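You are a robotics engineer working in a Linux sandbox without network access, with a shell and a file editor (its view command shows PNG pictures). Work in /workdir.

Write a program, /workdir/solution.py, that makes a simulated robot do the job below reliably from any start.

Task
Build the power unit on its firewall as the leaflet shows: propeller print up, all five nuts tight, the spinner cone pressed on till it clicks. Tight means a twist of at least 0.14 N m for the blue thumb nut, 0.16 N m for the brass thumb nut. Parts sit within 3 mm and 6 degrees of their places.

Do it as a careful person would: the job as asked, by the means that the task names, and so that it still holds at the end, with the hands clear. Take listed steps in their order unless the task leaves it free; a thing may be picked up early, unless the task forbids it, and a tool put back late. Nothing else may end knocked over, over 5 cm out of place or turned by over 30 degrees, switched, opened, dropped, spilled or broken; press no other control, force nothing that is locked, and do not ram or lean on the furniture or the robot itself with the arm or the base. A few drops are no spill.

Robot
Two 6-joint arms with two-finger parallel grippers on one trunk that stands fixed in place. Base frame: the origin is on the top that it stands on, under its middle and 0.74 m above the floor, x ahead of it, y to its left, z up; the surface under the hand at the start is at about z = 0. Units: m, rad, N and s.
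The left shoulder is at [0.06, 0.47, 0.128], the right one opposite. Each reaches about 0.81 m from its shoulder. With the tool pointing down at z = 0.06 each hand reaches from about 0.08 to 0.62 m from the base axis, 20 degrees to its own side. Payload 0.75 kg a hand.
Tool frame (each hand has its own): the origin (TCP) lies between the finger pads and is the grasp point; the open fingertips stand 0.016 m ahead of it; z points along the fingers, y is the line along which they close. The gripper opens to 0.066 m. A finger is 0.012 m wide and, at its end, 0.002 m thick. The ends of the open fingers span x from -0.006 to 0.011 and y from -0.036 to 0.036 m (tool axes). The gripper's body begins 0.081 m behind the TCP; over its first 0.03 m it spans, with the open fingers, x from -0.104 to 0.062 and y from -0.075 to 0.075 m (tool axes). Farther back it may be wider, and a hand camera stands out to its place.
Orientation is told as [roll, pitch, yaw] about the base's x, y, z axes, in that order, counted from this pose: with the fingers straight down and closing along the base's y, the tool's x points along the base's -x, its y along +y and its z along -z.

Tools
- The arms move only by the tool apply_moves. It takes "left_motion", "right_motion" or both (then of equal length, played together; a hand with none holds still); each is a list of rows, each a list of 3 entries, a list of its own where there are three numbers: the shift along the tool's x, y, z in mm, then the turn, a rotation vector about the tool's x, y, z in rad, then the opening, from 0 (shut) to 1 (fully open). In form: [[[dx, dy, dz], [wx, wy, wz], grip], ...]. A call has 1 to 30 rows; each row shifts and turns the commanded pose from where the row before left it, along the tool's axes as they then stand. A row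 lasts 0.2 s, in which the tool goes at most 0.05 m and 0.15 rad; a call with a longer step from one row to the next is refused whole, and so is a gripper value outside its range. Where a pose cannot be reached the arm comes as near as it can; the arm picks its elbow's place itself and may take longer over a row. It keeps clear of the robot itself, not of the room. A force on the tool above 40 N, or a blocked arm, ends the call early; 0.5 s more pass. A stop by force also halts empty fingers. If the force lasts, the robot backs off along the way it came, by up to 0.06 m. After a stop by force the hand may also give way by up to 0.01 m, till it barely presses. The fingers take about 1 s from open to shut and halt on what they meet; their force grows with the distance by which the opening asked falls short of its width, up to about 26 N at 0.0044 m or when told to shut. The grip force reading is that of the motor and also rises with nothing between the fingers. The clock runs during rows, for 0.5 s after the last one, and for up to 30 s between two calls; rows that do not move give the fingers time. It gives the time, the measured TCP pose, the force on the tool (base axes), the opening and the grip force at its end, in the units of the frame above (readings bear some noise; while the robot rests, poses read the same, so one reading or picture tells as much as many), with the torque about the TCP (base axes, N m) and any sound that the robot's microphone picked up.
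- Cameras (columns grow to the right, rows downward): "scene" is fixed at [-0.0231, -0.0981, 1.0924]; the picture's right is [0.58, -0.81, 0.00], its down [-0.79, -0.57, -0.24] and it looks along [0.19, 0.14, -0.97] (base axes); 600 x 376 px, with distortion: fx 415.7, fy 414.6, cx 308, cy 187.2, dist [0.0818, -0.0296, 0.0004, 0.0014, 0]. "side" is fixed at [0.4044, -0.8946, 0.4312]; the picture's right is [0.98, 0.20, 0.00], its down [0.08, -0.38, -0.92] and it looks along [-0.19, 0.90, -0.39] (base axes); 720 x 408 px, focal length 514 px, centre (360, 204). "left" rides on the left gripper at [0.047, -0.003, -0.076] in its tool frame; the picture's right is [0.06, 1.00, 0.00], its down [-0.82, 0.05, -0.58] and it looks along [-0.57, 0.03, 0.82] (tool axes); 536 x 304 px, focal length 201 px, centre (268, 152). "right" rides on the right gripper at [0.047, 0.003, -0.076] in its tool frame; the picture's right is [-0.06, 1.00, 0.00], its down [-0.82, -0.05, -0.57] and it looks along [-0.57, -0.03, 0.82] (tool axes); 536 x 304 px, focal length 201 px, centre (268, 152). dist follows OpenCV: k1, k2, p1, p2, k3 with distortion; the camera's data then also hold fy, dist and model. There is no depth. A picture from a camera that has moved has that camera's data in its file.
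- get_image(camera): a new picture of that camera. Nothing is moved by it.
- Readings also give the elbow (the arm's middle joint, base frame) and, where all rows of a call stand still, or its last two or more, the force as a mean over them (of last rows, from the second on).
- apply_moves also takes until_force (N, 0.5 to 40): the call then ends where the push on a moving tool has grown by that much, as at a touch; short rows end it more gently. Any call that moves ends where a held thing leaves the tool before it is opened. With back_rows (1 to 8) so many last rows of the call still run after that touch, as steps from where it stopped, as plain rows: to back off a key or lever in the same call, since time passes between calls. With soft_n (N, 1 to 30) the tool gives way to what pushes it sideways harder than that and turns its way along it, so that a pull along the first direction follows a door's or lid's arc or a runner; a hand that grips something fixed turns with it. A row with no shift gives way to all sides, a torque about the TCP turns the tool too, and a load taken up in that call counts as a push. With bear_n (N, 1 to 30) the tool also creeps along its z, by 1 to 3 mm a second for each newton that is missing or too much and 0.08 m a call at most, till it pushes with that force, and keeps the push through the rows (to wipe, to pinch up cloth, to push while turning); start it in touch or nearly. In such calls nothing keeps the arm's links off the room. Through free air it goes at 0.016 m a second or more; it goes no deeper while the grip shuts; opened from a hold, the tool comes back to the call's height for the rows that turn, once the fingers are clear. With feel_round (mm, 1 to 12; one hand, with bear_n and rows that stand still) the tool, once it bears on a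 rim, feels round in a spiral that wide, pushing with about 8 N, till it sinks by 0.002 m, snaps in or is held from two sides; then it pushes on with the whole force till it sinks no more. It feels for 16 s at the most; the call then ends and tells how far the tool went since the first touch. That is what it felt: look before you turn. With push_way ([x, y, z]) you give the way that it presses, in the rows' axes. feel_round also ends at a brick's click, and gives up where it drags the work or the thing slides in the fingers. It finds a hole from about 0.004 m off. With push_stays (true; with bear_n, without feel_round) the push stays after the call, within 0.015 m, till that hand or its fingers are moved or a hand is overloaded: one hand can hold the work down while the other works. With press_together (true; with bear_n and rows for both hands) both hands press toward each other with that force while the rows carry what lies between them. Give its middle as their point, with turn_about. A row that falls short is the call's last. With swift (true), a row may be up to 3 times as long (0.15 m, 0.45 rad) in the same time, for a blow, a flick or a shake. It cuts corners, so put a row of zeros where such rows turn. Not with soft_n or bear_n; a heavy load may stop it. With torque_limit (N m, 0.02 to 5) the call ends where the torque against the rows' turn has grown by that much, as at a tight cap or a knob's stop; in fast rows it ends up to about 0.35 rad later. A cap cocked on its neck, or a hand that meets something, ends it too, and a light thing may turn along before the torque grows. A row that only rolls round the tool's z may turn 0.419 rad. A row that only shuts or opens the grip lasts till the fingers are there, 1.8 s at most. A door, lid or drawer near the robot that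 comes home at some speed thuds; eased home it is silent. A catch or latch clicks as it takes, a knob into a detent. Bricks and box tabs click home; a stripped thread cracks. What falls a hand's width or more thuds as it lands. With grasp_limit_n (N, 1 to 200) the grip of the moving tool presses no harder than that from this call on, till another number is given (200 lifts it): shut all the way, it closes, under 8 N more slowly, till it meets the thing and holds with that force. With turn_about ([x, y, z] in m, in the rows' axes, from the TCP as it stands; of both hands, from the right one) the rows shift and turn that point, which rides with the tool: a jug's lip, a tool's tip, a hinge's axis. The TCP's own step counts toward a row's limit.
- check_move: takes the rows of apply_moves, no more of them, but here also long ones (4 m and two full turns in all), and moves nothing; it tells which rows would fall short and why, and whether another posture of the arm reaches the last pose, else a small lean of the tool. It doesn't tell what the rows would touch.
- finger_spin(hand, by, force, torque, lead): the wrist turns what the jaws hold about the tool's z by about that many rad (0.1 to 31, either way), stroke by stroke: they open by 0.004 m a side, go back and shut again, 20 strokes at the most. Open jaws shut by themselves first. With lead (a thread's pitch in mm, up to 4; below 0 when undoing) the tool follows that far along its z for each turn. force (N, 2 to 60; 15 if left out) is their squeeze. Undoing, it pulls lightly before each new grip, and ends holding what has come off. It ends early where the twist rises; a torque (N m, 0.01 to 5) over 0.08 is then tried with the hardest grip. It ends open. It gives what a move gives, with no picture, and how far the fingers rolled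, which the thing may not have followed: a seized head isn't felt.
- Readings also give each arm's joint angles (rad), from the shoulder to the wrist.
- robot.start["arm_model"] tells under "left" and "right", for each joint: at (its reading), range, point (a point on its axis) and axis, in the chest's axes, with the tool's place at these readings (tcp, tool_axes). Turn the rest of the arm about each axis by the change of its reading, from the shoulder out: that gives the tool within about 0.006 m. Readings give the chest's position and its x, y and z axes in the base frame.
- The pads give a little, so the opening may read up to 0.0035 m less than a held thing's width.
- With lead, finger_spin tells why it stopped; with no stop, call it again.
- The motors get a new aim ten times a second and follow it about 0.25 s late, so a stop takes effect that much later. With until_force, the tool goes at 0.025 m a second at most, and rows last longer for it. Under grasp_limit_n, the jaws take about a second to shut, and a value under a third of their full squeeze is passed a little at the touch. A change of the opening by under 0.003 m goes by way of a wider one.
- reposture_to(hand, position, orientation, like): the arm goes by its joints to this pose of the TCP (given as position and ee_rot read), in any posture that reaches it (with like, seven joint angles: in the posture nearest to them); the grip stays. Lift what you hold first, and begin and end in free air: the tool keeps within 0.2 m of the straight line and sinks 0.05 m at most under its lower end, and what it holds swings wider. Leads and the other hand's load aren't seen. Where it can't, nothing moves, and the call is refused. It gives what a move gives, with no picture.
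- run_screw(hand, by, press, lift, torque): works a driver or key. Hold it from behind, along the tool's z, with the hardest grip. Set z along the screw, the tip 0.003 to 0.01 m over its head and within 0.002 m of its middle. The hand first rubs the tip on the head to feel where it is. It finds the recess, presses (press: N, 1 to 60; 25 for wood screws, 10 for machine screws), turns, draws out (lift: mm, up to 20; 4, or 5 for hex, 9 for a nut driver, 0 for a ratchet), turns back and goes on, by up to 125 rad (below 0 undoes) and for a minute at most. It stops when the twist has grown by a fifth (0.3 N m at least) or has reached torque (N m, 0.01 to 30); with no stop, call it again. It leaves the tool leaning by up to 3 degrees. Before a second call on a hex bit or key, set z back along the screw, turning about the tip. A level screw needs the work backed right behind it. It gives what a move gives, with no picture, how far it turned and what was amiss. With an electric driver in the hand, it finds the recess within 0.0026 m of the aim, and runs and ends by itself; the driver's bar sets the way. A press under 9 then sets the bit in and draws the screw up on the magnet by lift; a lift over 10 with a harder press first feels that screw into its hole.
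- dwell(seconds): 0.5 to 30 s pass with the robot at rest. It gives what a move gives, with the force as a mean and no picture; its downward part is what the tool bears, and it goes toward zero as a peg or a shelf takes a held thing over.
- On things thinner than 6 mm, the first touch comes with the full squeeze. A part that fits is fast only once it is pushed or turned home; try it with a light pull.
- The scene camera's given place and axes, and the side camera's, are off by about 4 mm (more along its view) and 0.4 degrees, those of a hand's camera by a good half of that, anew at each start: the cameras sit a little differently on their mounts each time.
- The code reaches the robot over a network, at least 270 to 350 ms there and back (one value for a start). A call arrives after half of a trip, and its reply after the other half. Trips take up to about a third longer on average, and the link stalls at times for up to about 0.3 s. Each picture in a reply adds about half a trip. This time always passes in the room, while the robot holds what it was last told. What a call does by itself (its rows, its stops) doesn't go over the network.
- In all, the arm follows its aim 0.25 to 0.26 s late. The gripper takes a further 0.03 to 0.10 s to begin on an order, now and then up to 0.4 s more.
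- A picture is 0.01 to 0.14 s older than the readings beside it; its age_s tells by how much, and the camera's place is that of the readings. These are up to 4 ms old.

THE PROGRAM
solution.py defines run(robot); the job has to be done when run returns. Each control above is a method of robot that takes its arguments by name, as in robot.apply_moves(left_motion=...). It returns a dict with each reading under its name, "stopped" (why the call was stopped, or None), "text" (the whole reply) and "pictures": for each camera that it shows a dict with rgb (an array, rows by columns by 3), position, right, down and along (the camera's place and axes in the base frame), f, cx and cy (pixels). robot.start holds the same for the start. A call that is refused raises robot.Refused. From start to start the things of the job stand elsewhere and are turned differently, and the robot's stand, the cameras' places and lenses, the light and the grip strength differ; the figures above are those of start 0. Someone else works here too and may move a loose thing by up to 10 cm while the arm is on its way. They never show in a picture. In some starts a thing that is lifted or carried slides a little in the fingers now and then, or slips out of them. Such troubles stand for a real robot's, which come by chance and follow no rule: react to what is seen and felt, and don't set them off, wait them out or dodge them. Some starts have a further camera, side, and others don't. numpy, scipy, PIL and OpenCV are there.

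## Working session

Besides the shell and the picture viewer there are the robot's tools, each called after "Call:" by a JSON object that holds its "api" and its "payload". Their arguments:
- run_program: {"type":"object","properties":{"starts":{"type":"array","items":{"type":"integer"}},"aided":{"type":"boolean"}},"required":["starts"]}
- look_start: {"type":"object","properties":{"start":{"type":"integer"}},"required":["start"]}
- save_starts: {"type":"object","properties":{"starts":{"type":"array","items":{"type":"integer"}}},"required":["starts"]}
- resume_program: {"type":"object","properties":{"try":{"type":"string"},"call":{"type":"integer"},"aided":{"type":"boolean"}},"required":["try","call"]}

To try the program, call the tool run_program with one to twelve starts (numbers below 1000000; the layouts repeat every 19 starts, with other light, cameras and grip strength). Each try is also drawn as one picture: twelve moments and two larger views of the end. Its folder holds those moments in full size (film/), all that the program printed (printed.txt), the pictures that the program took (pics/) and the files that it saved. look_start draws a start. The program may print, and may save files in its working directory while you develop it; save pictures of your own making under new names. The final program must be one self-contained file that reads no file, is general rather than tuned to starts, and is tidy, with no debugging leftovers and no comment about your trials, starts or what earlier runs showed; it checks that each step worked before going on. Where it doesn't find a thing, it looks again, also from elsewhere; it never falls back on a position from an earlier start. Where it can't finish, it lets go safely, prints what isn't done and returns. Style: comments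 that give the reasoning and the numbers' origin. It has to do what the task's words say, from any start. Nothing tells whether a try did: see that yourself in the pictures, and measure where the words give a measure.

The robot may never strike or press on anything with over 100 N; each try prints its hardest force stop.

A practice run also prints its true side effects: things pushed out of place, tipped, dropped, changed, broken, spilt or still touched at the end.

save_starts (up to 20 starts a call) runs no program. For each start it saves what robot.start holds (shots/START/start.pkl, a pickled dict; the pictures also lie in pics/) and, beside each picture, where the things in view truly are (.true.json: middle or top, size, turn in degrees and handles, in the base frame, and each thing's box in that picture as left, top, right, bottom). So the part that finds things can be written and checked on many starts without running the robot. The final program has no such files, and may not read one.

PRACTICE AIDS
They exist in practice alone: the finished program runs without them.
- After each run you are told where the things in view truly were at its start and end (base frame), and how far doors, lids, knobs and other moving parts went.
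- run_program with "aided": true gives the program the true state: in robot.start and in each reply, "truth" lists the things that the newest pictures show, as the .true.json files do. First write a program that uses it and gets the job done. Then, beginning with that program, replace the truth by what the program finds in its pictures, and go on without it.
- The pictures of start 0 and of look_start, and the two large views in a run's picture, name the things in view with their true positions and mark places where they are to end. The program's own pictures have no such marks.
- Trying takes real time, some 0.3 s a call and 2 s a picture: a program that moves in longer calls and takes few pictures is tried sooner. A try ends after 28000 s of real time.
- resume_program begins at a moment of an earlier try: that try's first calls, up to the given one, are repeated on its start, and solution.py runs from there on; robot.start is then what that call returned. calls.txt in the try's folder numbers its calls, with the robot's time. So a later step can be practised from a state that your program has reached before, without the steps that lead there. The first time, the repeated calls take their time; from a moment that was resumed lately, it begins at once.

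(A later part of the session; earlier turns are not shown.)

```bash
cd /workdir; grep -v ' look ' runs/010_start8/out.txt | sed 's/  */ /g;s/np.float64//g;s/array//;s/; the commanded pose is now the measured one//g' | cut -c1-190 > /tmp/o8; grep -n CHECK /tmp/o8; sed -n '/perr z0.003/p;/perr g2/p' /tmp/o8 | cut -c1-70 | head -30; sed -n '/CHECKPOINT motor/,/CHECKPOINT nuts/p' /tmp/o8 | sed -n '10,62p'
```

```text
87:CHECKPOINT motor 146
176:CHECKPOINT nuts 300
221:CHECKPOINT washer 372
234:CHECKPOINT brass0 390
268:CHECKPOINT brass 450
32 perr g2 [ 1.2 -0.1 0.2] tilt [-0.5 0.1] F [-0.3 -0.4 4.9] 
40 perr z0.003 [ 0.2 0.7 -2.1] tilt [ 0.6 -0.1] F [ 7.8 -11.6 2.1] 
56 perr g2 [ 0.6 -0.2 2.4] tilt [-1. -0.3] F [-0.3 1.1 5.1] 
64 perr z0.003 [ 1. -0. 0.5] tilt [0.3 0.2] F [ 0.6 -1.9 3.7] 
78 perr g2 [-1.1 -1. 1.2] tilt [-0.7 0.3] F [ 0.4 -0.7 4.4] 
86 perr z0.003 [ 0.2 -0.3 2. ] tilt [-0. 0.] F [ 8.1 -13.1 1.6] 
100 perr g2 [ 0.7 -0.2 0.2] tilt [ 0.2 -0.2] F [ 0.8 -1.4 4.2] 
108 perr z0.003 [-0.7 1.1 -2.8] tilt [0.6 0.1] F [ 7.9 -17.1 2.3] 
126 perr g2 [-0.7 -1. 0.3] tilt [-1.9 -1.6] F [ 1.5 -0.8 3.8] 
134 perr z0.003 [0.2 0.1 1.1] tilt [-0.1 -0.2] F [ 7.8 -12.4 -0.5] 
152 perr g2 [-0.3 -0.3 0.6] tilt [-0.7 0.4] F [1.2 0.2 3.4] 
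160 perr z0.003 [ 0.8 0.5 -2.9] tilt [ 0.6 -0.1] F [ 0.8 -2.9 3.9] 
229 perr g2 [ 1.3 -2.4 1.6] tilt [-1.3 -0.2] F [0.5 0.6 4.3] 
237 perr z0.003 [ 0.5 -0.4 -0.4] tilt [-0.2 -0.1] F [ 8.4 -11.2 1. ] 
308 perr g2 [0.6 0.8 1.7] tilt [-0.3 -0.2] F [0.6 0.5 3.4] 
316 perr z0.003 [-0.6 0.4 -2. ] tilt [-0.5 0.1] F [ 9.4 15.3 4.2] 
332 perr g2 [0.2 0.8 2.7] tilt [ 0.7 -0. ] F [0.7 0.1 3.8] 
340 perr z0.003 [-0.1 -0.6 -0.6] tilt [-0.4 -0.3] F [10.1 16.3 4.6] 
354 perr g2 [1. 0.7 0.9] tilt [ 0.4 -0.3] F [1.1 0.4 3.3] 
362 perr z0.003 [-0. 1. 0.3] tilt [-0.1 -0. ] F [ 9.7 15.5 4.3] 
378 perr g2 [0. 3.5 2.4] tilt [ 1.6 -0.2] F [1.6 0.7 3.2] 
386 perr z0.003 [-0.2 0.3 -0.3] tilt [-0. -0.2] F [10.3 16.7 4.5] 
159 perr z0.007 [ 0.5 1.3 -3.6] tilt [0.9 0.1] F [ 0.6 -1.5 3.6] 
160 perr z0.003 [ 0.8 0.5 -2.9] tilt [ 0.6 -0.1] F [ 0.8 -2.9 3.9] 
162 perr z0.067 [0.7 0. 1. ] tilt [ 0.4 -0.1] F [ 2.2 -3.3 15.5] 
163 start tip [ 0.3 0.7 71.5] want z 72.0 roll 0.05 tw 0.030 F [ 2.2 -3.3 15.5] open 0.0182 t: 299.9
 blue (([-0.037, 0.037, 0.074]), -105.0, 0, [0.068, 0.08])
165 turn tip [ 1.8 -1.4 71.1] want z 71.7 roll 2.79 tw -0.000 F [ 3.6 -6.3 3.8] open 0.0182 t: 303.7
 blue (([-0.037, 0.037, 0.073]), 98.0, 0, [0.067, 0.079])
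169 back tip [-0.4 0.1 71.5] want z 71.7 roll -2.79 tw -0.005 F [ 2.7 -4.9 2.5] open 0.0253 t: 310.5
171 turn tip [ 0. -0.2 70.8] want z 70.9 roll 2.78 tw -0.018 F [ 1.6 -1.3 -0.4] open 0.0182 t: 315.4
174 back tip [ 0.2 0.7 71.3] want z 70.9 roll -2.79 tw -0.013 F [-2.1 3.1 -2.1] open 0.0253 t: 321.4
176 turn tip [ 0.1 -0.2 71. ] want z 70.2 roll 2.78 tw -0.024 F [-2.1 5.8 1.2] open 0.0182 t: 326.8
 blue (([-0.037, 0.037, 0.072]), 177.0, 0, [0.066, 0.078])
180 back tip [-0.1 -0.1 71.2] want z 70.2 roll -2.79 tw 0.012 F [-2.5 5.6 -1.3] open 0.0253 t: 333.4
182 turn tip [-0. -0.2 70.7] want z 69.5 roll 2.78 tw -0.031 F [ 3. -3.2 0.7] open 0.0182 t: 338.9
185 back tip [-0.2 -0.2 70.5] want z 69.5 roll -2.79 tw -0.014 F [-1.2 1.2 -0.6] open 0.0253 t: 344.9
187 turn tip [ 0.1 0.1 70. ] want z 68.8 roll 2.78 tw -0.077 F [-0.6 1.8 -0.3] open 0.0179 t: 350.3
 blue (([-0.037, 0.037, 0.071]), -102.0, 0, [0.065, 0.077])
191 back tip [-0.1 -0. 69.2] want z 68.8 roll -2.79 tw 0.004 F [ 3.7 -8.1 0.3] open 0.025 t: 357.1
193 turn tip [-0.1 0.2 68.1] want z 68.1 roll 2.79 tw -0.035 F [-3.6 5.4 -0.6] open 0.0182 t: 362.6
196 back tip [ 0.2 -0.2 69. ] want z 68.1 roll -2.79 tw 0.044 F [ 3.2 -4.5 1.3] open 0.025 t: 368.6
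198 turn tip [ 0.4 -0.4 68.2] want z 67.4 roll 2.79 tw -0.041 F [-1. 1.9 0.2] open 0.0179 t: 373.6
 blue (([-0.037, 0.037, 0.069]), -21.0, 0, [0.063, 0.075])
202 back tip [ 0.4 -0.1 68.8] want z 67.4 roll -2.79 tw -0.035 F [ 0.5 1.8 -1.1] open 0.025 t: 380.5
204 turn tip [-0.4 -0.1 68.8] want z 67.1 roll -0.87 tw 0.143 F [ 0.9 -3.3 1.8] open 0.0179 t: 383.9 | stopped in row 7 (left hand): the torque grew by the amount asked
 blue (([-0.037, 0.037, 0.069]), -118.0, 0, [0.063, 0.075])
209 regrip tip [ 0. -0.3 69.6] want z 67.1 roll -0.90 tw -0.045 F [ 0.44 -1.87 -0.16] open 0.0179 t: 389.2
210 tighten tip [-0.2 -0.2 69.5] want z 67.1 roll -0.86 tw -0.212 F [ 3.4 -6.2 3.9] open 0.0179 t: 390.7
211 tighten tip [-0.3 -0. 69.5] want z 67.1 roll -0.79 tw -0.161 F [-0.3 0.2 -0.4] open 0.0182 t: 392.1
212 tighten tip [-0.1 -0.1 69.6] want z 67.1 roll -0.74 tw -0.206 F [-0.1 -2.1 0.1] open 0.0182 t: 393.6
213 tighten tip [-0.2 -0.1 69.6] want z 67.1 roll -0.69 tw -0.235 F [ 0. -1.4 0. ] open 0.0182 t: 395.1
214 tighten tip [-0.2 0. 69.6] want z 67.1 roll -0.63 tw -0.286 F [-2.2 4.5 -0.9] open 0.0182 t: 396.5
215 tighten tip [-0.4 0.3 69.6] want z 67.1 roll -0.48 tw -0.298 F [-1.5 2.5 0.4] open 0.0182 t: 398.6
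216 tighten tip [-1.1 0.8 69.7] want z 67.1 roll -0.33 tw -0.294 F [-6.8 10.2 -0.2] open 0.0182 t: 400.7
217 tighten tip [-1.6 2.2 69.7] want z 67.1 roll -0.17 tw -0.258 F [-4.7 7.5 1.4] open 0.0179 t: 402.8
 blue (([-0.037, 0.037, 0.069]), -134.0, 0, [0.063, 0.075])
 blue (([-0.037, 0.037, 0.069]), -134.0, 0, [0.063, 0.075])
224 err [-0.7 -1.2 0.3] [-1.7 -0.4 -0.3] F [6.9, -4.5, 1.5] open 0.0288 [-0.14 -0.12 0.84] 
226 err up [-0.9 -1.7 2.5] [-1.4 -0.3 -0. ] F [0.2, -0.1, 4.7] open 0.0358 [-0.07 -0.09 0.82] 
228 perr g1 [ 0.3 -2.5 3.1] tilt [-1.3 -0.3] F [ 1.6 -1. 5.8] 
229 perr g2 [ 1.3 -2.4 1.6] tilt [-1.3 -0.2] F [0.5 0.6 4.3] 
230 err shut [ 0.6 -2.1 0.9] [-1.2 -0.2 -0.2] F [-0.6, -0.3, 5.5] open 0.0182 [ 0.03 -0.01 0.71] 
held blue [ 1.77838166 1.94195504 20.83864951] force 32.1
233 err [1.4 0.8 0.2] [ 0.2 -0.1 -0.2] F [-8.2, 12.8, -2.6] open 0.0182 [-0.01 -0.02 0.67] 
235 err z12 [ 1.4 -0.9 3.2] [-0.2 -0.1 -0.2] F [9.8, -12.6, 2.0] open 0.0182 [-0. 0.04 0.66] 
236 perr z0.007 [ 0.9 -0.5 2.3] tilt [-0.2 -0.1] F [ 8.2 -11.2 3. ] 
237 perr z0.003 [ 0.5 -0.4 -0.4] tilt [-0.2 -0.1] F [ 8.4 -11.2 1. ] 
239 perr z0.067 [-0.6 0.2 0.9] tilt [-0.2 -0.1] F [ 6.3 -8.1 -0.1] 
240 start tip [ 0.4 -1.3 72.8] want z 72.0 roll 0.06 tw 0.001 F [ 6.3 -8.1 -0.1] open 0.0182 t: 438.8
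 blue (([0.037, 0.037, 0.074]), -180.0, 0, [0.068, 0.08])
242 turn tip [-1. -0. 72.5] want z 71.7 roll 2.79 tw -0.029 F [ 5.3 -8.9 2.6] open 0.0182 t: 442.2
 blue (([0.037, 0.037, 0.073]), 24.0, 0, [0.067, 0.079])
246 back tip [ 0.4 -0.7 74.8] want z 71.7 roll -2.80 tw 0.024 F [ 2.5 -2.8 1.4] open 0.0253 t: 448.9
248 turn tip [ 0.6 -0.7 73.7] want z 70.9 roll 2.79 tw -0.029 F [-7.8 11. -3.5] open 0.0182 t: 453.8
```

```bash
cd /workdir; ls; ls dev src runs; wc -l src/*.py dev/*.py
```

```text
dev
mont.py
pics
runs
shots
solution.py
src
start0
v
dev:
__pycache__
a1.py
a10.py
a11.py
a12.py
a2.py
a3.py
a4.py
a5.py
a6.py
a7.py
a8.py
a9.py
b1.py
b2.py
b3.py
b4.py
b5.py
cal.pkl
cal2.pkl
core.py
fake.py
kin.py
lv.py
mk.py
t_base.py
t_e1.py
t_e2.py
t_e3.py
t_e4.py
t_e5.py
t_survey.py
trk.py

runs:
002_start0
003_start0
003_start11
003_start3
003_start8
004_start0
004_start5
005_start1
005_start20
005_start39
006_start1
006_start20
006_start39
006_start58
007_start3
007_start8
008_start3
008_start8
009_start3
010_start3
010_start8

src:
a_geom.py
b_dims.py
c_arm.py
d_view.py
    88 src/a_geom.py
    12 src/b_dims.py
   370 src/c_arm.py
   179 src/d_view.py
    24 dev/a1.py
    26 dev/a10.py
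    14 dev/a11.py
    13 dev/a12.py
    13 dev/a2.py
    15 dev/a3.py
    19 dev/a4.py
    25 dev/a5.py
    32 dev/a6.py
     2 dev/a7.py
    15 dev/a8.py
    21 dev/a9.py
    17 dev/b1.py
    16 dev/b2.py
    21 dev/b3.py
    37 dev/b4.py
    14 dev/b5.py
   649 dev/core.py
    30 dev/fake.py
    43 dev/kin.py
    37 dev/lv.py
     6 dev/mk.py
    72 dev/t_base.py
    73 dev/t_e1.py
    17 dev/t_e2.py
    77 dev/t_e3.py
    18 dev/t_e4.py
   110 dev/t_e5.py
    54 dev/t_survey.py
    90 dev/trk.py
  2249 total
```

```bash
cd /workdir; cat src/a_geom.py src/b_dims.py src/c_arm.py
```

```text
import cv2
import numpy as np
from scipy.optimize import least_squares

# ------------------------------------------------------------------------------------------------
# Geometry. Poses are 4 x 4 matrices. "World" is the stand's own frame: the origin lies on the
# table under the middle of the firewall, with the axes along the board's edges (about the base's).
# ------------------------------------------------------------------------------------------------
MM = 1e-3
DEG = np.pi / 180
EX, EY, EZ = np.eye(3)
DOWN = np.diag([-1.0, 1.0, -1.0])      # the tool's axes with the fingers straight down, yaw 0


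def turn(v):
    return cv2.Rodrigues(np.asarray(v, float))[0]


def turn_of(R):
    """The rotation vector of R; exact for tiny angles too, which OpenCV rounds to zero."""
    s = np.array([R[2, 1] - R[1, 2], R[0, 2] - R[2, 0], R[1, 0] - R[0, 1]]) / 2
    return s if s @ s < 1e-6 and np.trace(R) > 0 else cv2.Rodrigues(R)[0].ravel()


def pose(p=(0, 0, 0), R=np.eye(3)):
    M = np.eye(4)
    M[:3, :3], M[:3, 3] = R, p
    return M


def inverse(M):
    return pose(-M[:3, :3].T @ M[:3, 3], M[:3, :3].T)


def apply(M, points):
    return np.asarray(points) @ M[:3, :3].T + M[:3, 3]


def nudged(M, x):
    """M shifted by x[:3] and turned about its own origin by x[3:], both in world axes."""
    return pose(M[:3, 3] + x[:3], turn(x[3:]) @ M[:3, :3])


def difference(A, B):
    """The x for which nudged(B, x) is A."""
    return np.r_[A[:3, 3] - B[:3, 3], turn_of(A[:3, :3] @ B[:3, :3].T)]


def raised(M, dz):
    return pose(dz * EZ) @ M


def length(v):
    return np.linalg.norm(v, axis=-1)


def unit(v):
    return v / (length(v)[..., None] + 1e-12)


def wrap(a, period=2 * np.pi):
    return (a + period / 2) % period - period / 2


def bearing(v):
    return np.arctan2(v[1], v[0])


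def heading(a):
    return np.array([np.cos(a), np.sin(a), 0.0])


def swing(a, b):
    """The shortest rotation vector that takes the direction a to b."""
    c = np.cross(a, b)
    return unit(c) * np.arctan2(length(c), np.dot(a, b))


def hand_pose(p, yaw, lean=0.0):
    """A tool pose whose camera faces along yaw; lean > 0 points the fingers that way too."""
    return pose(p, turn(yaw * EZ) @ turn(-lean * EY) @ DOWN)


def ring(radius, z, n=24):
    a = np.arange(n) * 2 * np.pi / n
    return np.c_[radius * np.cos(a), radius * np.sin(a), np.full(n, z)]


# ------------------------------------------------------------------------------------------------
# The kit's dimensions (m), measured in calibrated hand-camera pictures.
# ------------------------------------------------------------------------------------------------
OPEN = 0.066
BOARD_MIDDLE, BOARD_HALF, BOARD_TOP = np.array([-0.0198, 0.00055]), np.array([0.165, 0.44]), 0.012
GRID = 0.05                                  # the board's ruling, centred on the board
BASE_HALF, BASE_TOP = np.array([0.07, 0.08]), 0.028
PLY_HALF, PLY_TOP = 0.052, 0.034
STUDS = 0.0372 * np.array([[1, 1], [1, -1], [-1, -1], [-1, 1]])
STUD_TOP = 0.075


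# ------------------------------------------------------------------------------------------------
# The arm: kinematics, a calibration that maps readings to true poses, and friction-aware moves.
# ------------------------------------------------------------------------------------------------
class Trouble(Exception):
    """A step did not work out."""


def read_pose(reply, side):
    roll, pitch, yaw = reply[side + "_ee_rot"]
    return pose(reply[side + "_position"], turn(yaw * EZ) @ turn(pitch * EY) @ turn(roll * EX) @ DOWN)


def camera_pose(picture):
    u, _, vt = np.linalg.svd(np.array([picture["right"], picture["down"], picture["along"]]).T)
    return pose(picture["position"], u @ vt)


class Chain:
    """The six moving joints as robot.start["arm_model"] tells them, in the base frame."""
    MOVING = [0, 1, 3, 4, 5, 6]

    def __init__(self, start, side):
        model, chest = start["arm_model"][side], np.array(start["chest position"])
        self.at = np.array(model["at"])[self.MOVING]
        self.points = np.array(model["point"])[self.MOVING] + chest
        self.axes = unit(np.array(model["axis"])[self.MOVING])
        self.low, self.high = np.array(model["range"])[self.MOVING].T
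        u, _, vt = np.linalg.svd(np.array(model["tool_axes"]).T)
        self.tool = pose(model["tcp"] + chest, u @ vt)

    def links(self, q):
        """The tool's pose, and a point on each joint's axis with its direction."""
        R, t = np.eye(3), np.zeros(3)
        points, axes = np.empty((6, 3)), np.empty((6, 3))
        for j in range(6):
            points[j], axes[j] = R @ self.points[j] + t, R @ self.axes[j]
            R = R @ turn(self.axes[j] * (q[j] - self.at[j]))
            t = points[j] - R @ self.points[j]
        return pose(t, R) @ self.tool, points, axes

    def forward(self, q):
        return self.links(q)[0]

    def jacobian(self, q):
        """The tool's pose, and its shift and turn per radian of each joint."""
        F, points, axes = self.links(q)
        return F, np.vstack([np.cross(axes, F[:3, 3] - points).T, axes.T])

    def solve(self, M, q):
        """Joint angles for the pose M, by Newton steps from q; None if there are none."""
        for _ in range(25):
            F, J = self.jacobian(q)
            error = difference(M, F)
            if abs(error).max() < 2e-6:
                return q
            step = J.T @ np.linalg.solve(J @ J.T + 1e-7 * np.eye(6), error)
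            q = q + step * min(1, 0.4 / abs(step).max())
        return None


class Calibration:
    """Where the hand and its camera truly are for given joint readings.

    The unknowns: six joint offsets, the arm's foot in the world (shift, turn), the camera on its
    mount (shift, turn) and the sag of shoulder and elbow per metre of lever. Every picture of the
    board adds to a least-squares fit of them, which then predicts the camera within about 0.3 mm.
    """
    SPREAD = np.r_[[0.01, 0.015, 0.015, 0.05, 0.05, 0.06], [0.08, 0.08, 0.004], [0.012, 0.012, 0.1],
                   [0.003, 0.003, 0.005], [0.005] * 3, [0.01] * 2]
    UNEXPLAINED = np.diag(np.r_[[0.2 * MM] * 3, [0.025 * DEG] * 3] ** 2)

    def __init__(self, chain, mount, stand):
        self.chain, self.mount, self.sightings = chain, mount, []
        self.prior = np.r_[np.zeros(6), -stand[:2], np.zeros(12)]
        self.x, self.cov = self.prior.copy(), np.diag(self.SPREAD ** 2)

    def foot(self):
        """Takes this arm's base frame to the world."""
        p = self.chain.points[1]
        return pose(p + self.x[6:9], turn(self.x[9:12])) @ pose(-p)

    def eye(self):
        """The camera in the tool frame."""
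        return self.mount @ pose(self.x[12:15], turn(self.x[15:18]))

    def levers(self, q):
        """How far the wrist stands out from the shoulder and from the elbow."""
        _, points, axes = self.chain.links(q)
        return np.cross(points[5] - points[1:3], -EZ) @ axes[1]

    def offsets(self, q):
        return self.x[:6] + np.r_[0, self.x[18:] * self.levers(q), 0, 0, 0]

    def tool(self, q):
        return self.foot() @ self.chain.forward(q + self.offsets(q))

    def joints(self, M, q):
        """The readings at which the tool truly has the pose M, or None."""
        true = self.chain.solve(inverse(self.foot()) @ M, q + self.x[:6])
        return None if true is None else true - self.offsets(true - self.x[:6])

    def camera(self, q):
        """The camera's pose and its derivative by the unknowns."""
        foot = self.foot()
        M, points, axes = self.chain.links(q + self.offsets(q))
        C = foot @ M @ self.eye()
        points, axes = apply(foot, points), axes @ foot[:3, :3].T
        J = np.zeros((6, 20))
        J[:3, :6], J[3:, :6] = np.cross(axes, C[:3, 3] - points).T, axes.T
        J[:3, 6:9], J[3:, 9:12] = np.eye(3), np.eye(3)
        J[:3, 9:12] = np.cross(np.eye(3), C[:3, 3] - points[1]).T
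        J[:3, 12:15], J[3:, 15:18] = C[:3, :3], C[:3, :3]
        J[:, 18:] = J[:, 1:3] * self.levers(q)
        return C, J

    def predict(self, q):
        C, J = self.camera(q)
        return C, J @ self.cov @ J.T + self.UNEXPLAINED

    def add(self, q, C, information, slope):
        """Takes in one picture: the curvature and slope of its misfit at the camera pose C."""
        soften = np.linalg.inv(np.eye(6) + information @ self.UNEXPLAINED)
        self.sightings.append((q, C, soften @ information, soften @ slope))
        for _ in range(3 if len(self.sightings) < 8 else 1):
            H, g = np.diag(self.SPREAD ** -2), (self.x - self.prior) / self.SPREAD ** 2
            for q, C, information, slope in self.sightings[:20] + self.sightings[20:][-20:]:
                predicted, J = self.camera(q)
                error = difference(predicted, C)
                weight = 1 / (1 + error @ information @ error / 60) if len(self.sightings) > 4 else 1
                H += weight * J.T @ information @ J
                g += weight * J.T @ (information @ error + slope)
            self.x, self.cov = self.x - np.linalg.solve(H, g), np.linalg.inv(H)


class Servo:
    """Keeps track of the robot's commanded pose, which it never tells, and of the joints' friction.

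    Each joint is a spring behind dry friction: it stands still while its command leads it by less
    than a certain band, and trails at the band's edge once it moves. A Kalman filter estimates the
    command (shift, turn), the 7 mrad steps in which its orientation takes effect, the share by which
    the shoulder's and the elbow's friction exceed their usual value, and the load at the wrist.
    """
    SPRING = np.array([200.0, 85, 160, 100, 55, 15])              # N m / rad
    DRAG = np.array([1.0, 6.4, 7, 0.6, 3.5, 1.5]) * 1e-3          # rad, half the band
    DRAG_PER_METRE = 0.027                                        # the shoulder's grows with its lever
    TORQUE_NOISE = np.array([1.3, 3.5, 2.5, 0.6, 1.3, 2]) * 1e-3  # rad, of a lead reckoned from the torque
    DRAG_NOISE = np.array([0.7, 2, 1.5, 0.7, 1, 1.5]) * 1e-3

    def __init__(self, cal, q):
        self.cal, self.chain = cal, cal.chain
        self.x = np.r_[np.zeros(11), 1.1]         # the robot's own gravity model is about 1.1 N short
        self.cov = np.diag(np.r_[np.zeros(9), 0.15, 0.15, 0.3] ** 2)
        self.reset(q)

    def _doubt(self, which, spread):
        self.cov[which, :], self.cov[:, which] = 0, 0
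        self.cov[which, which] = np.diag(spread) ** 2

    def reset(self, q):
        """After a stop or one of the robot's own routines the command is about the measured pose."""
        self.command, self.x[6:9] = self.chain.forward(q), 0
        self._doubt(slice(0, 9), np.repeat([0.006, 0.015, 0.0023], 3))

    def add_load(self, newtons):
        self.x[11] += newtons
        self.cov[11, 11] += (0.15 * newtons) ** 2

    def aim(self, q):
        """The joints' commands, for an arm near q."""
        aim = self.chain.solve(nudged(self.command, np.r_[0, 0, 0, self.x[6:9]]), q)
        return q if aim is None else aim

    def band(self, q):
        """The middle and the half width of each joint's band, and the middle's change per newton."""
        levers = np.r_[0, self.cal.levers(q), 0, 0, 0]
        half = (self.DRAG + np.r_[0, self.DRAG_PER_METRE * levers[1], 0, 0, 0, 0]) * (1 + np.r_[0, self.x[9:11], 0, 0, 0])
        return -self.x[11] * levers / self.SPRING, half, -levers / self.SPRING

    def commanded(self, B):
        """Rows are relative, so an error in the command's turn grows into a shift along the way."""
        step = difference(B, self.command)
        F = np.eye(12)
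        F[:3, 3:6] = np.cross(np.eye(3), step[:3]).T
        self.cov = F @ self.cov @ F.T + np.diag(np.r_[[0.1 * MM] * 3, [2e-4] * 3, 0, 0, 0, 0.01, 0.01, 0.02] ** 2)
        if length(step[3:]) > 1e-6:
            self.x[6:9] = 0
            self._doubt(slice(6, 9), [0.0023] * 3)
        self.command = B

    def observe(self, q, force, torque, moved):
        """Learns from the motors' torque, and from the lag of joints that have just moved freely.
        The force reading stems from the first three joints (as a force at the wrist), the torque
        reading from the other three."""
        _, points, axes = self.chain.links(q)
        by_torque = -np.r_[(axes[:3] * np.cross(points[4] - points[:3], force)).sum(1), axes[3:] @ torque] / self.SPRING
        lead, (middle, half, per_newton) = self.aim(q) - q, self.band(q)
        K = np.linalg.pinv(self.chain.jacobian(q + lead)[1], 1e-3)
        H = np.c_[K, K[:, 3:], np.zeros((6, 3))]
        G = H.copy()
        G[1, 9], G[2, 10], G[:, 11] = -moved[1] * half[1], -moved[2] * half[2], -per_newton
        used = np.r_[np.ones(6), moved] != 0
        H, error = np.vstack([H, G])[used], np.r_[by_torque - lead, middle + moved * half - lead][used]
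        noise = np.r_[self.TORQUE_NOISE, self.DRAG_NOISE][used] ** 2
        noise *= np.maximum(1, error ** 2 / (np.diag(H @ self.cov @ H.T) + noise) / 6)    # distrust outliers
        gain = self.cov @ H.T @ np.linalg.inv(H @ self.cov @ H.T + np.diag(noise))
        self.x += gain @ error
        self.cov -= gain @ H @ self.cov
        self.command, self.x[:6] = nudged(self.command, self.x[:6]), 0


class Arm:
    """One arm with its gripper and camera. All poses taken and given are true world poses."""

    def __init__(self, robot, side, stand):
        self.robot, self.side = robot, side
        self.chain = Chain(robot.start, side)
        mount = inverse(read_pose(robot.start, side)) @ camera_pose(robot.start["pictures"][side])
        self.cal = Calibration(self.chain, mount, stand)
        self.grip = 1.0
        self.note(robot.start)
        self.servo = Servo(self.cal, self.q)

    def note(self, reply):
        """Takes in a reply's readings. The pose reads finer than the joint angles do."""
        q = np.array(reply[self.side + "_joint angles"])[Chain.MOVING]
        fine = self.chain.solve(read_pose(reply, self.side), q)
        self.q = q if fine is None or abs(fine - q).max() > 0.03 else fine
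        self.opening, self.reply = reply[self.side + "_opening"], reply
        self.force = np.array(reply.get(self.side + "_mean force", reply[self.side + "_force"]))
        self.torque = np.array(reply[self.side + "_torque"])

    @property
    def tool(self):
        return self.cal.tool(self.q)

    @property
    def rolled(self):
        """The last joint's angle, counted about the tool's z."""
        return self.q[5] * np.sign(self.chain.axes[5] @ self.chain.tool[:3, 2])

    @property
    def shoulder(self):
        return apply(self.cal.foot(), self.chain.points[1])

    def joints(self, M, q=None):
        """Joint readings for the true pose M with the elbow up, or None if it is out of reach."""
        if q is None:
            out = bearing(M[:3, 3] - 0.2 * M[:3, 2] - self.shoulder)
            sign = self.chain.axes[0, 2]
            q = np.array([sign * out, 0.2, 1.5, 0, 1.4, wrap(yaw_of(M) - out) * -sign])
        q = self.cal.joints(M, q)
        if q is None:
            return None
        # The elbow is straight at 0.2 rad; the robot refuses to go under about 0.25.
        fits = (q > self.chain.low + 0.04).all() and (q < self.chain.high - 0.04).all() and q[2] > 0.36
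        return q if fits else None

    def send(self, commands, moved=None, **options):
        """Plays commanded poses, a row each or more where a step is too long for one. False if the
        call was stopped. moved(q) tells which way each joint is known to have run freely."""
        rows, A = [], self.servo.command
        for B in commands:
            shift, spin = B[:3, 3] - A[:3, 3], turn_of(A[:3, :3].T @ B[:3, :3])
            rolls = length(shift) + length(spin[:2]) < 1e-8
            n = int(max(length(shift) / 0.049, length(spin) / (0.415 if rolls else 0.148))) + 1
            for i in range(n):
                row = np.r_[shift @ A[:3, :3] @ turn(spin * i / n) / MM, spin] / n
                rows.append([row[:3].round(5).tolist(), row[3:].round(8).tolist(), self.grip])
            A = B
        for i in range(0, len(rows), 30):
            self.note(self.robot.apply_moves(**{self.side + "_motion": rows[i:i + 30]}, **options))
            stopped = self.reply["stopped"] or "out of reach" in self.reply["text"]
            if stopped or "bear_n" in options:
                self.servo.reset(self.q)
                self.servo.observe(self.q, self.force, self.torque, np.zeros(6))
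                return not stopped
        self.servo.commanded(A)
        self.servo.observe(self.q, self.force, self.torque, moved(self.q) if moved else np.zeros(6))
        return True

    def follow(self, path, free=True, **options):
        """Runs along joint angles, one for each row, leading every moving joint by its friction."""
        start, at, lead, commands = self.q, self.q.copy(), self.servo.aim(self.q) - self.q, []
        way = np.zeros(6)
        for q in path:
            middle, half, _ = self.servo.band(q)
            moving = abs(q - at) > 0.0007
            way, at = np.where(moving, np.sign(q - at), way), np.where(moving, q, at)
            lead = np.where(moving, middle + way * half, np.clip(lead, middle - half, middle + half))
            commands.append(self.chain.forward(q + np.where(way == 0, (lead + middle) / 2, lead)))
        tail = np.array([start] + list(path))[-5:]
        way *= free * ((tail[-1] - tail[0]) * way > 0.004)
        return self.send(commands + commands[-1:], lambda q: way * ((q - start) * way > 0.003), **options)

    def path_to(self, poses, speed=1.0):
        """Joint angles along straight legs through the poses, easing into the last one."""
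        knots = [self.tool] + list(poses)
        legs = [difference(B, A) for A, B in zip(knots, knots[1:])]
        ends = np.cumsum([0] + [max(length(d[:3]) / 0.04, length(d[3:]) / 0.135, 1e-6) for d in legs])
        left, stations, step = ends[-1], [], 0.05
        while left > 1e-9:
            stations.insert(0, left)
            left -= min(step, speed, max(left / 2, 0.25))
            step *= 2.2
        path, q = [], self.q
        for s in stations:
            i = min(np.searchsorted(ends, s), len(legs)) - 1
            q = self.joints(nudged(knots[i], legs[i] * (s - ends[i]) / (ends[i + 1] - ends[i])), q)
            if q is None:
                raise Trouble(f"the {self.side} arm can't follow a path")
            path.append(q)
        return path

    def line(self, *poses, speed=1.0, free=True, **options):
        return self.follow(self.path_to(poses, speed), free, **options)

    def glide(self, point, target, step=0.004, free=True):
        """Brings a point of the tool frame to a place close by. The commanded orientation stays, so
        that its coarse steps don't upset the joints; the shift is found with the friction model."""
        T, J = self.chain.jacobian(self.q + self.cal.offsets(self.q))
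        foot = self.cal.foot()
        moves = J[:3] + np.cross(J[3:].T, T[:3, :3] @ point).T
        want = apply(inverse(foot), target) - apply(T, point)
        aim, (middle, half, _) = self.servo.aim(self.q), self.servo.band(self.q)
        K = np.linalg.pinv(self.chain.jacobian(aim)[1], 1e-3)[:, :3]
        shift, start = np.zeros(3), self.q
        for _ in range(80):
            lead = aim + K @ shift - start - middle
            dq = np.clip(0, lead - half, lead + half)
            shift += 0.7 * (want - moves @ dq)
        n = int(length(want) / step) + 1
        commands = [pose(shift * min(i + 1, n) / n) @ self.servo.command for i in range(n + 1)]
        return self.send(commands, lambda q: free * np.sign(dq) * ((q - start) * np.sign(dq) > 0.003))

    def arc(self, A, B):
        """Poses from A to B that swing round the shoulder and keep the wrist's roll in range."""
        def polar(M):
            d = M[:3, 3] - self.shoulder
            out, yaw = bearing(d), yaw_of(M)
            return np.r_[length(d[:2]), out, M[2, 3], wrap(yaw - out), turn(-out * EZ) @ swing(-EZ, M[:3, 2])]
        a, b = polar(A), polar(B)
        poses = []
        for t in np.linspace(0, 1, 3 + int(3 * abs(b - a).max()))[1:]:
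            radius, out, z, yaw, *tilt = a + t * (b - a)
            p = np.r_[(self.shoulder + radius * heading(out))[:2], z]
            poses.append(pose(p, turn(turn(out * EZ) @ tilt) @ turn((out + yaw) * EZ) @ DOWN))
        return poses

    def set_grip(self, width, **options):
        """Opens the fingers to a width (0 shuts them) and waits for them; the arm stays."""
        self.grip = float(min(width / OPEN, 1))
        return self.send([self.servo.command], **options)

    def roll(self, angle, step=0.41, **options):
        """Turns the last joint alone; a positive angle is clockwise seen from behind the hand."""
        rows = int(abs(angle) / step) + 1
        return self.send([self.servo.command @ pose(R=turn(angle * (i + 1) / rows * EZ)) for i in range(rows)], **options)

    def rest_at(self, M):
        """Commands the middle of every joint's band at the pose M, so that the arm creeps nowhere."""
        q = self.joints(M, self.q)
        q = self.q if q is None else q
        return self.send([self.chain.forward(q + self.servo.band(q)[0])])


def yaw_of(M):
    """A tool pose's yaw, once its fingers are swung back to straight down."""
    return bearing(turn(swing(M[:3, 2], -EZ)) @ -M[:3, 0])
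```

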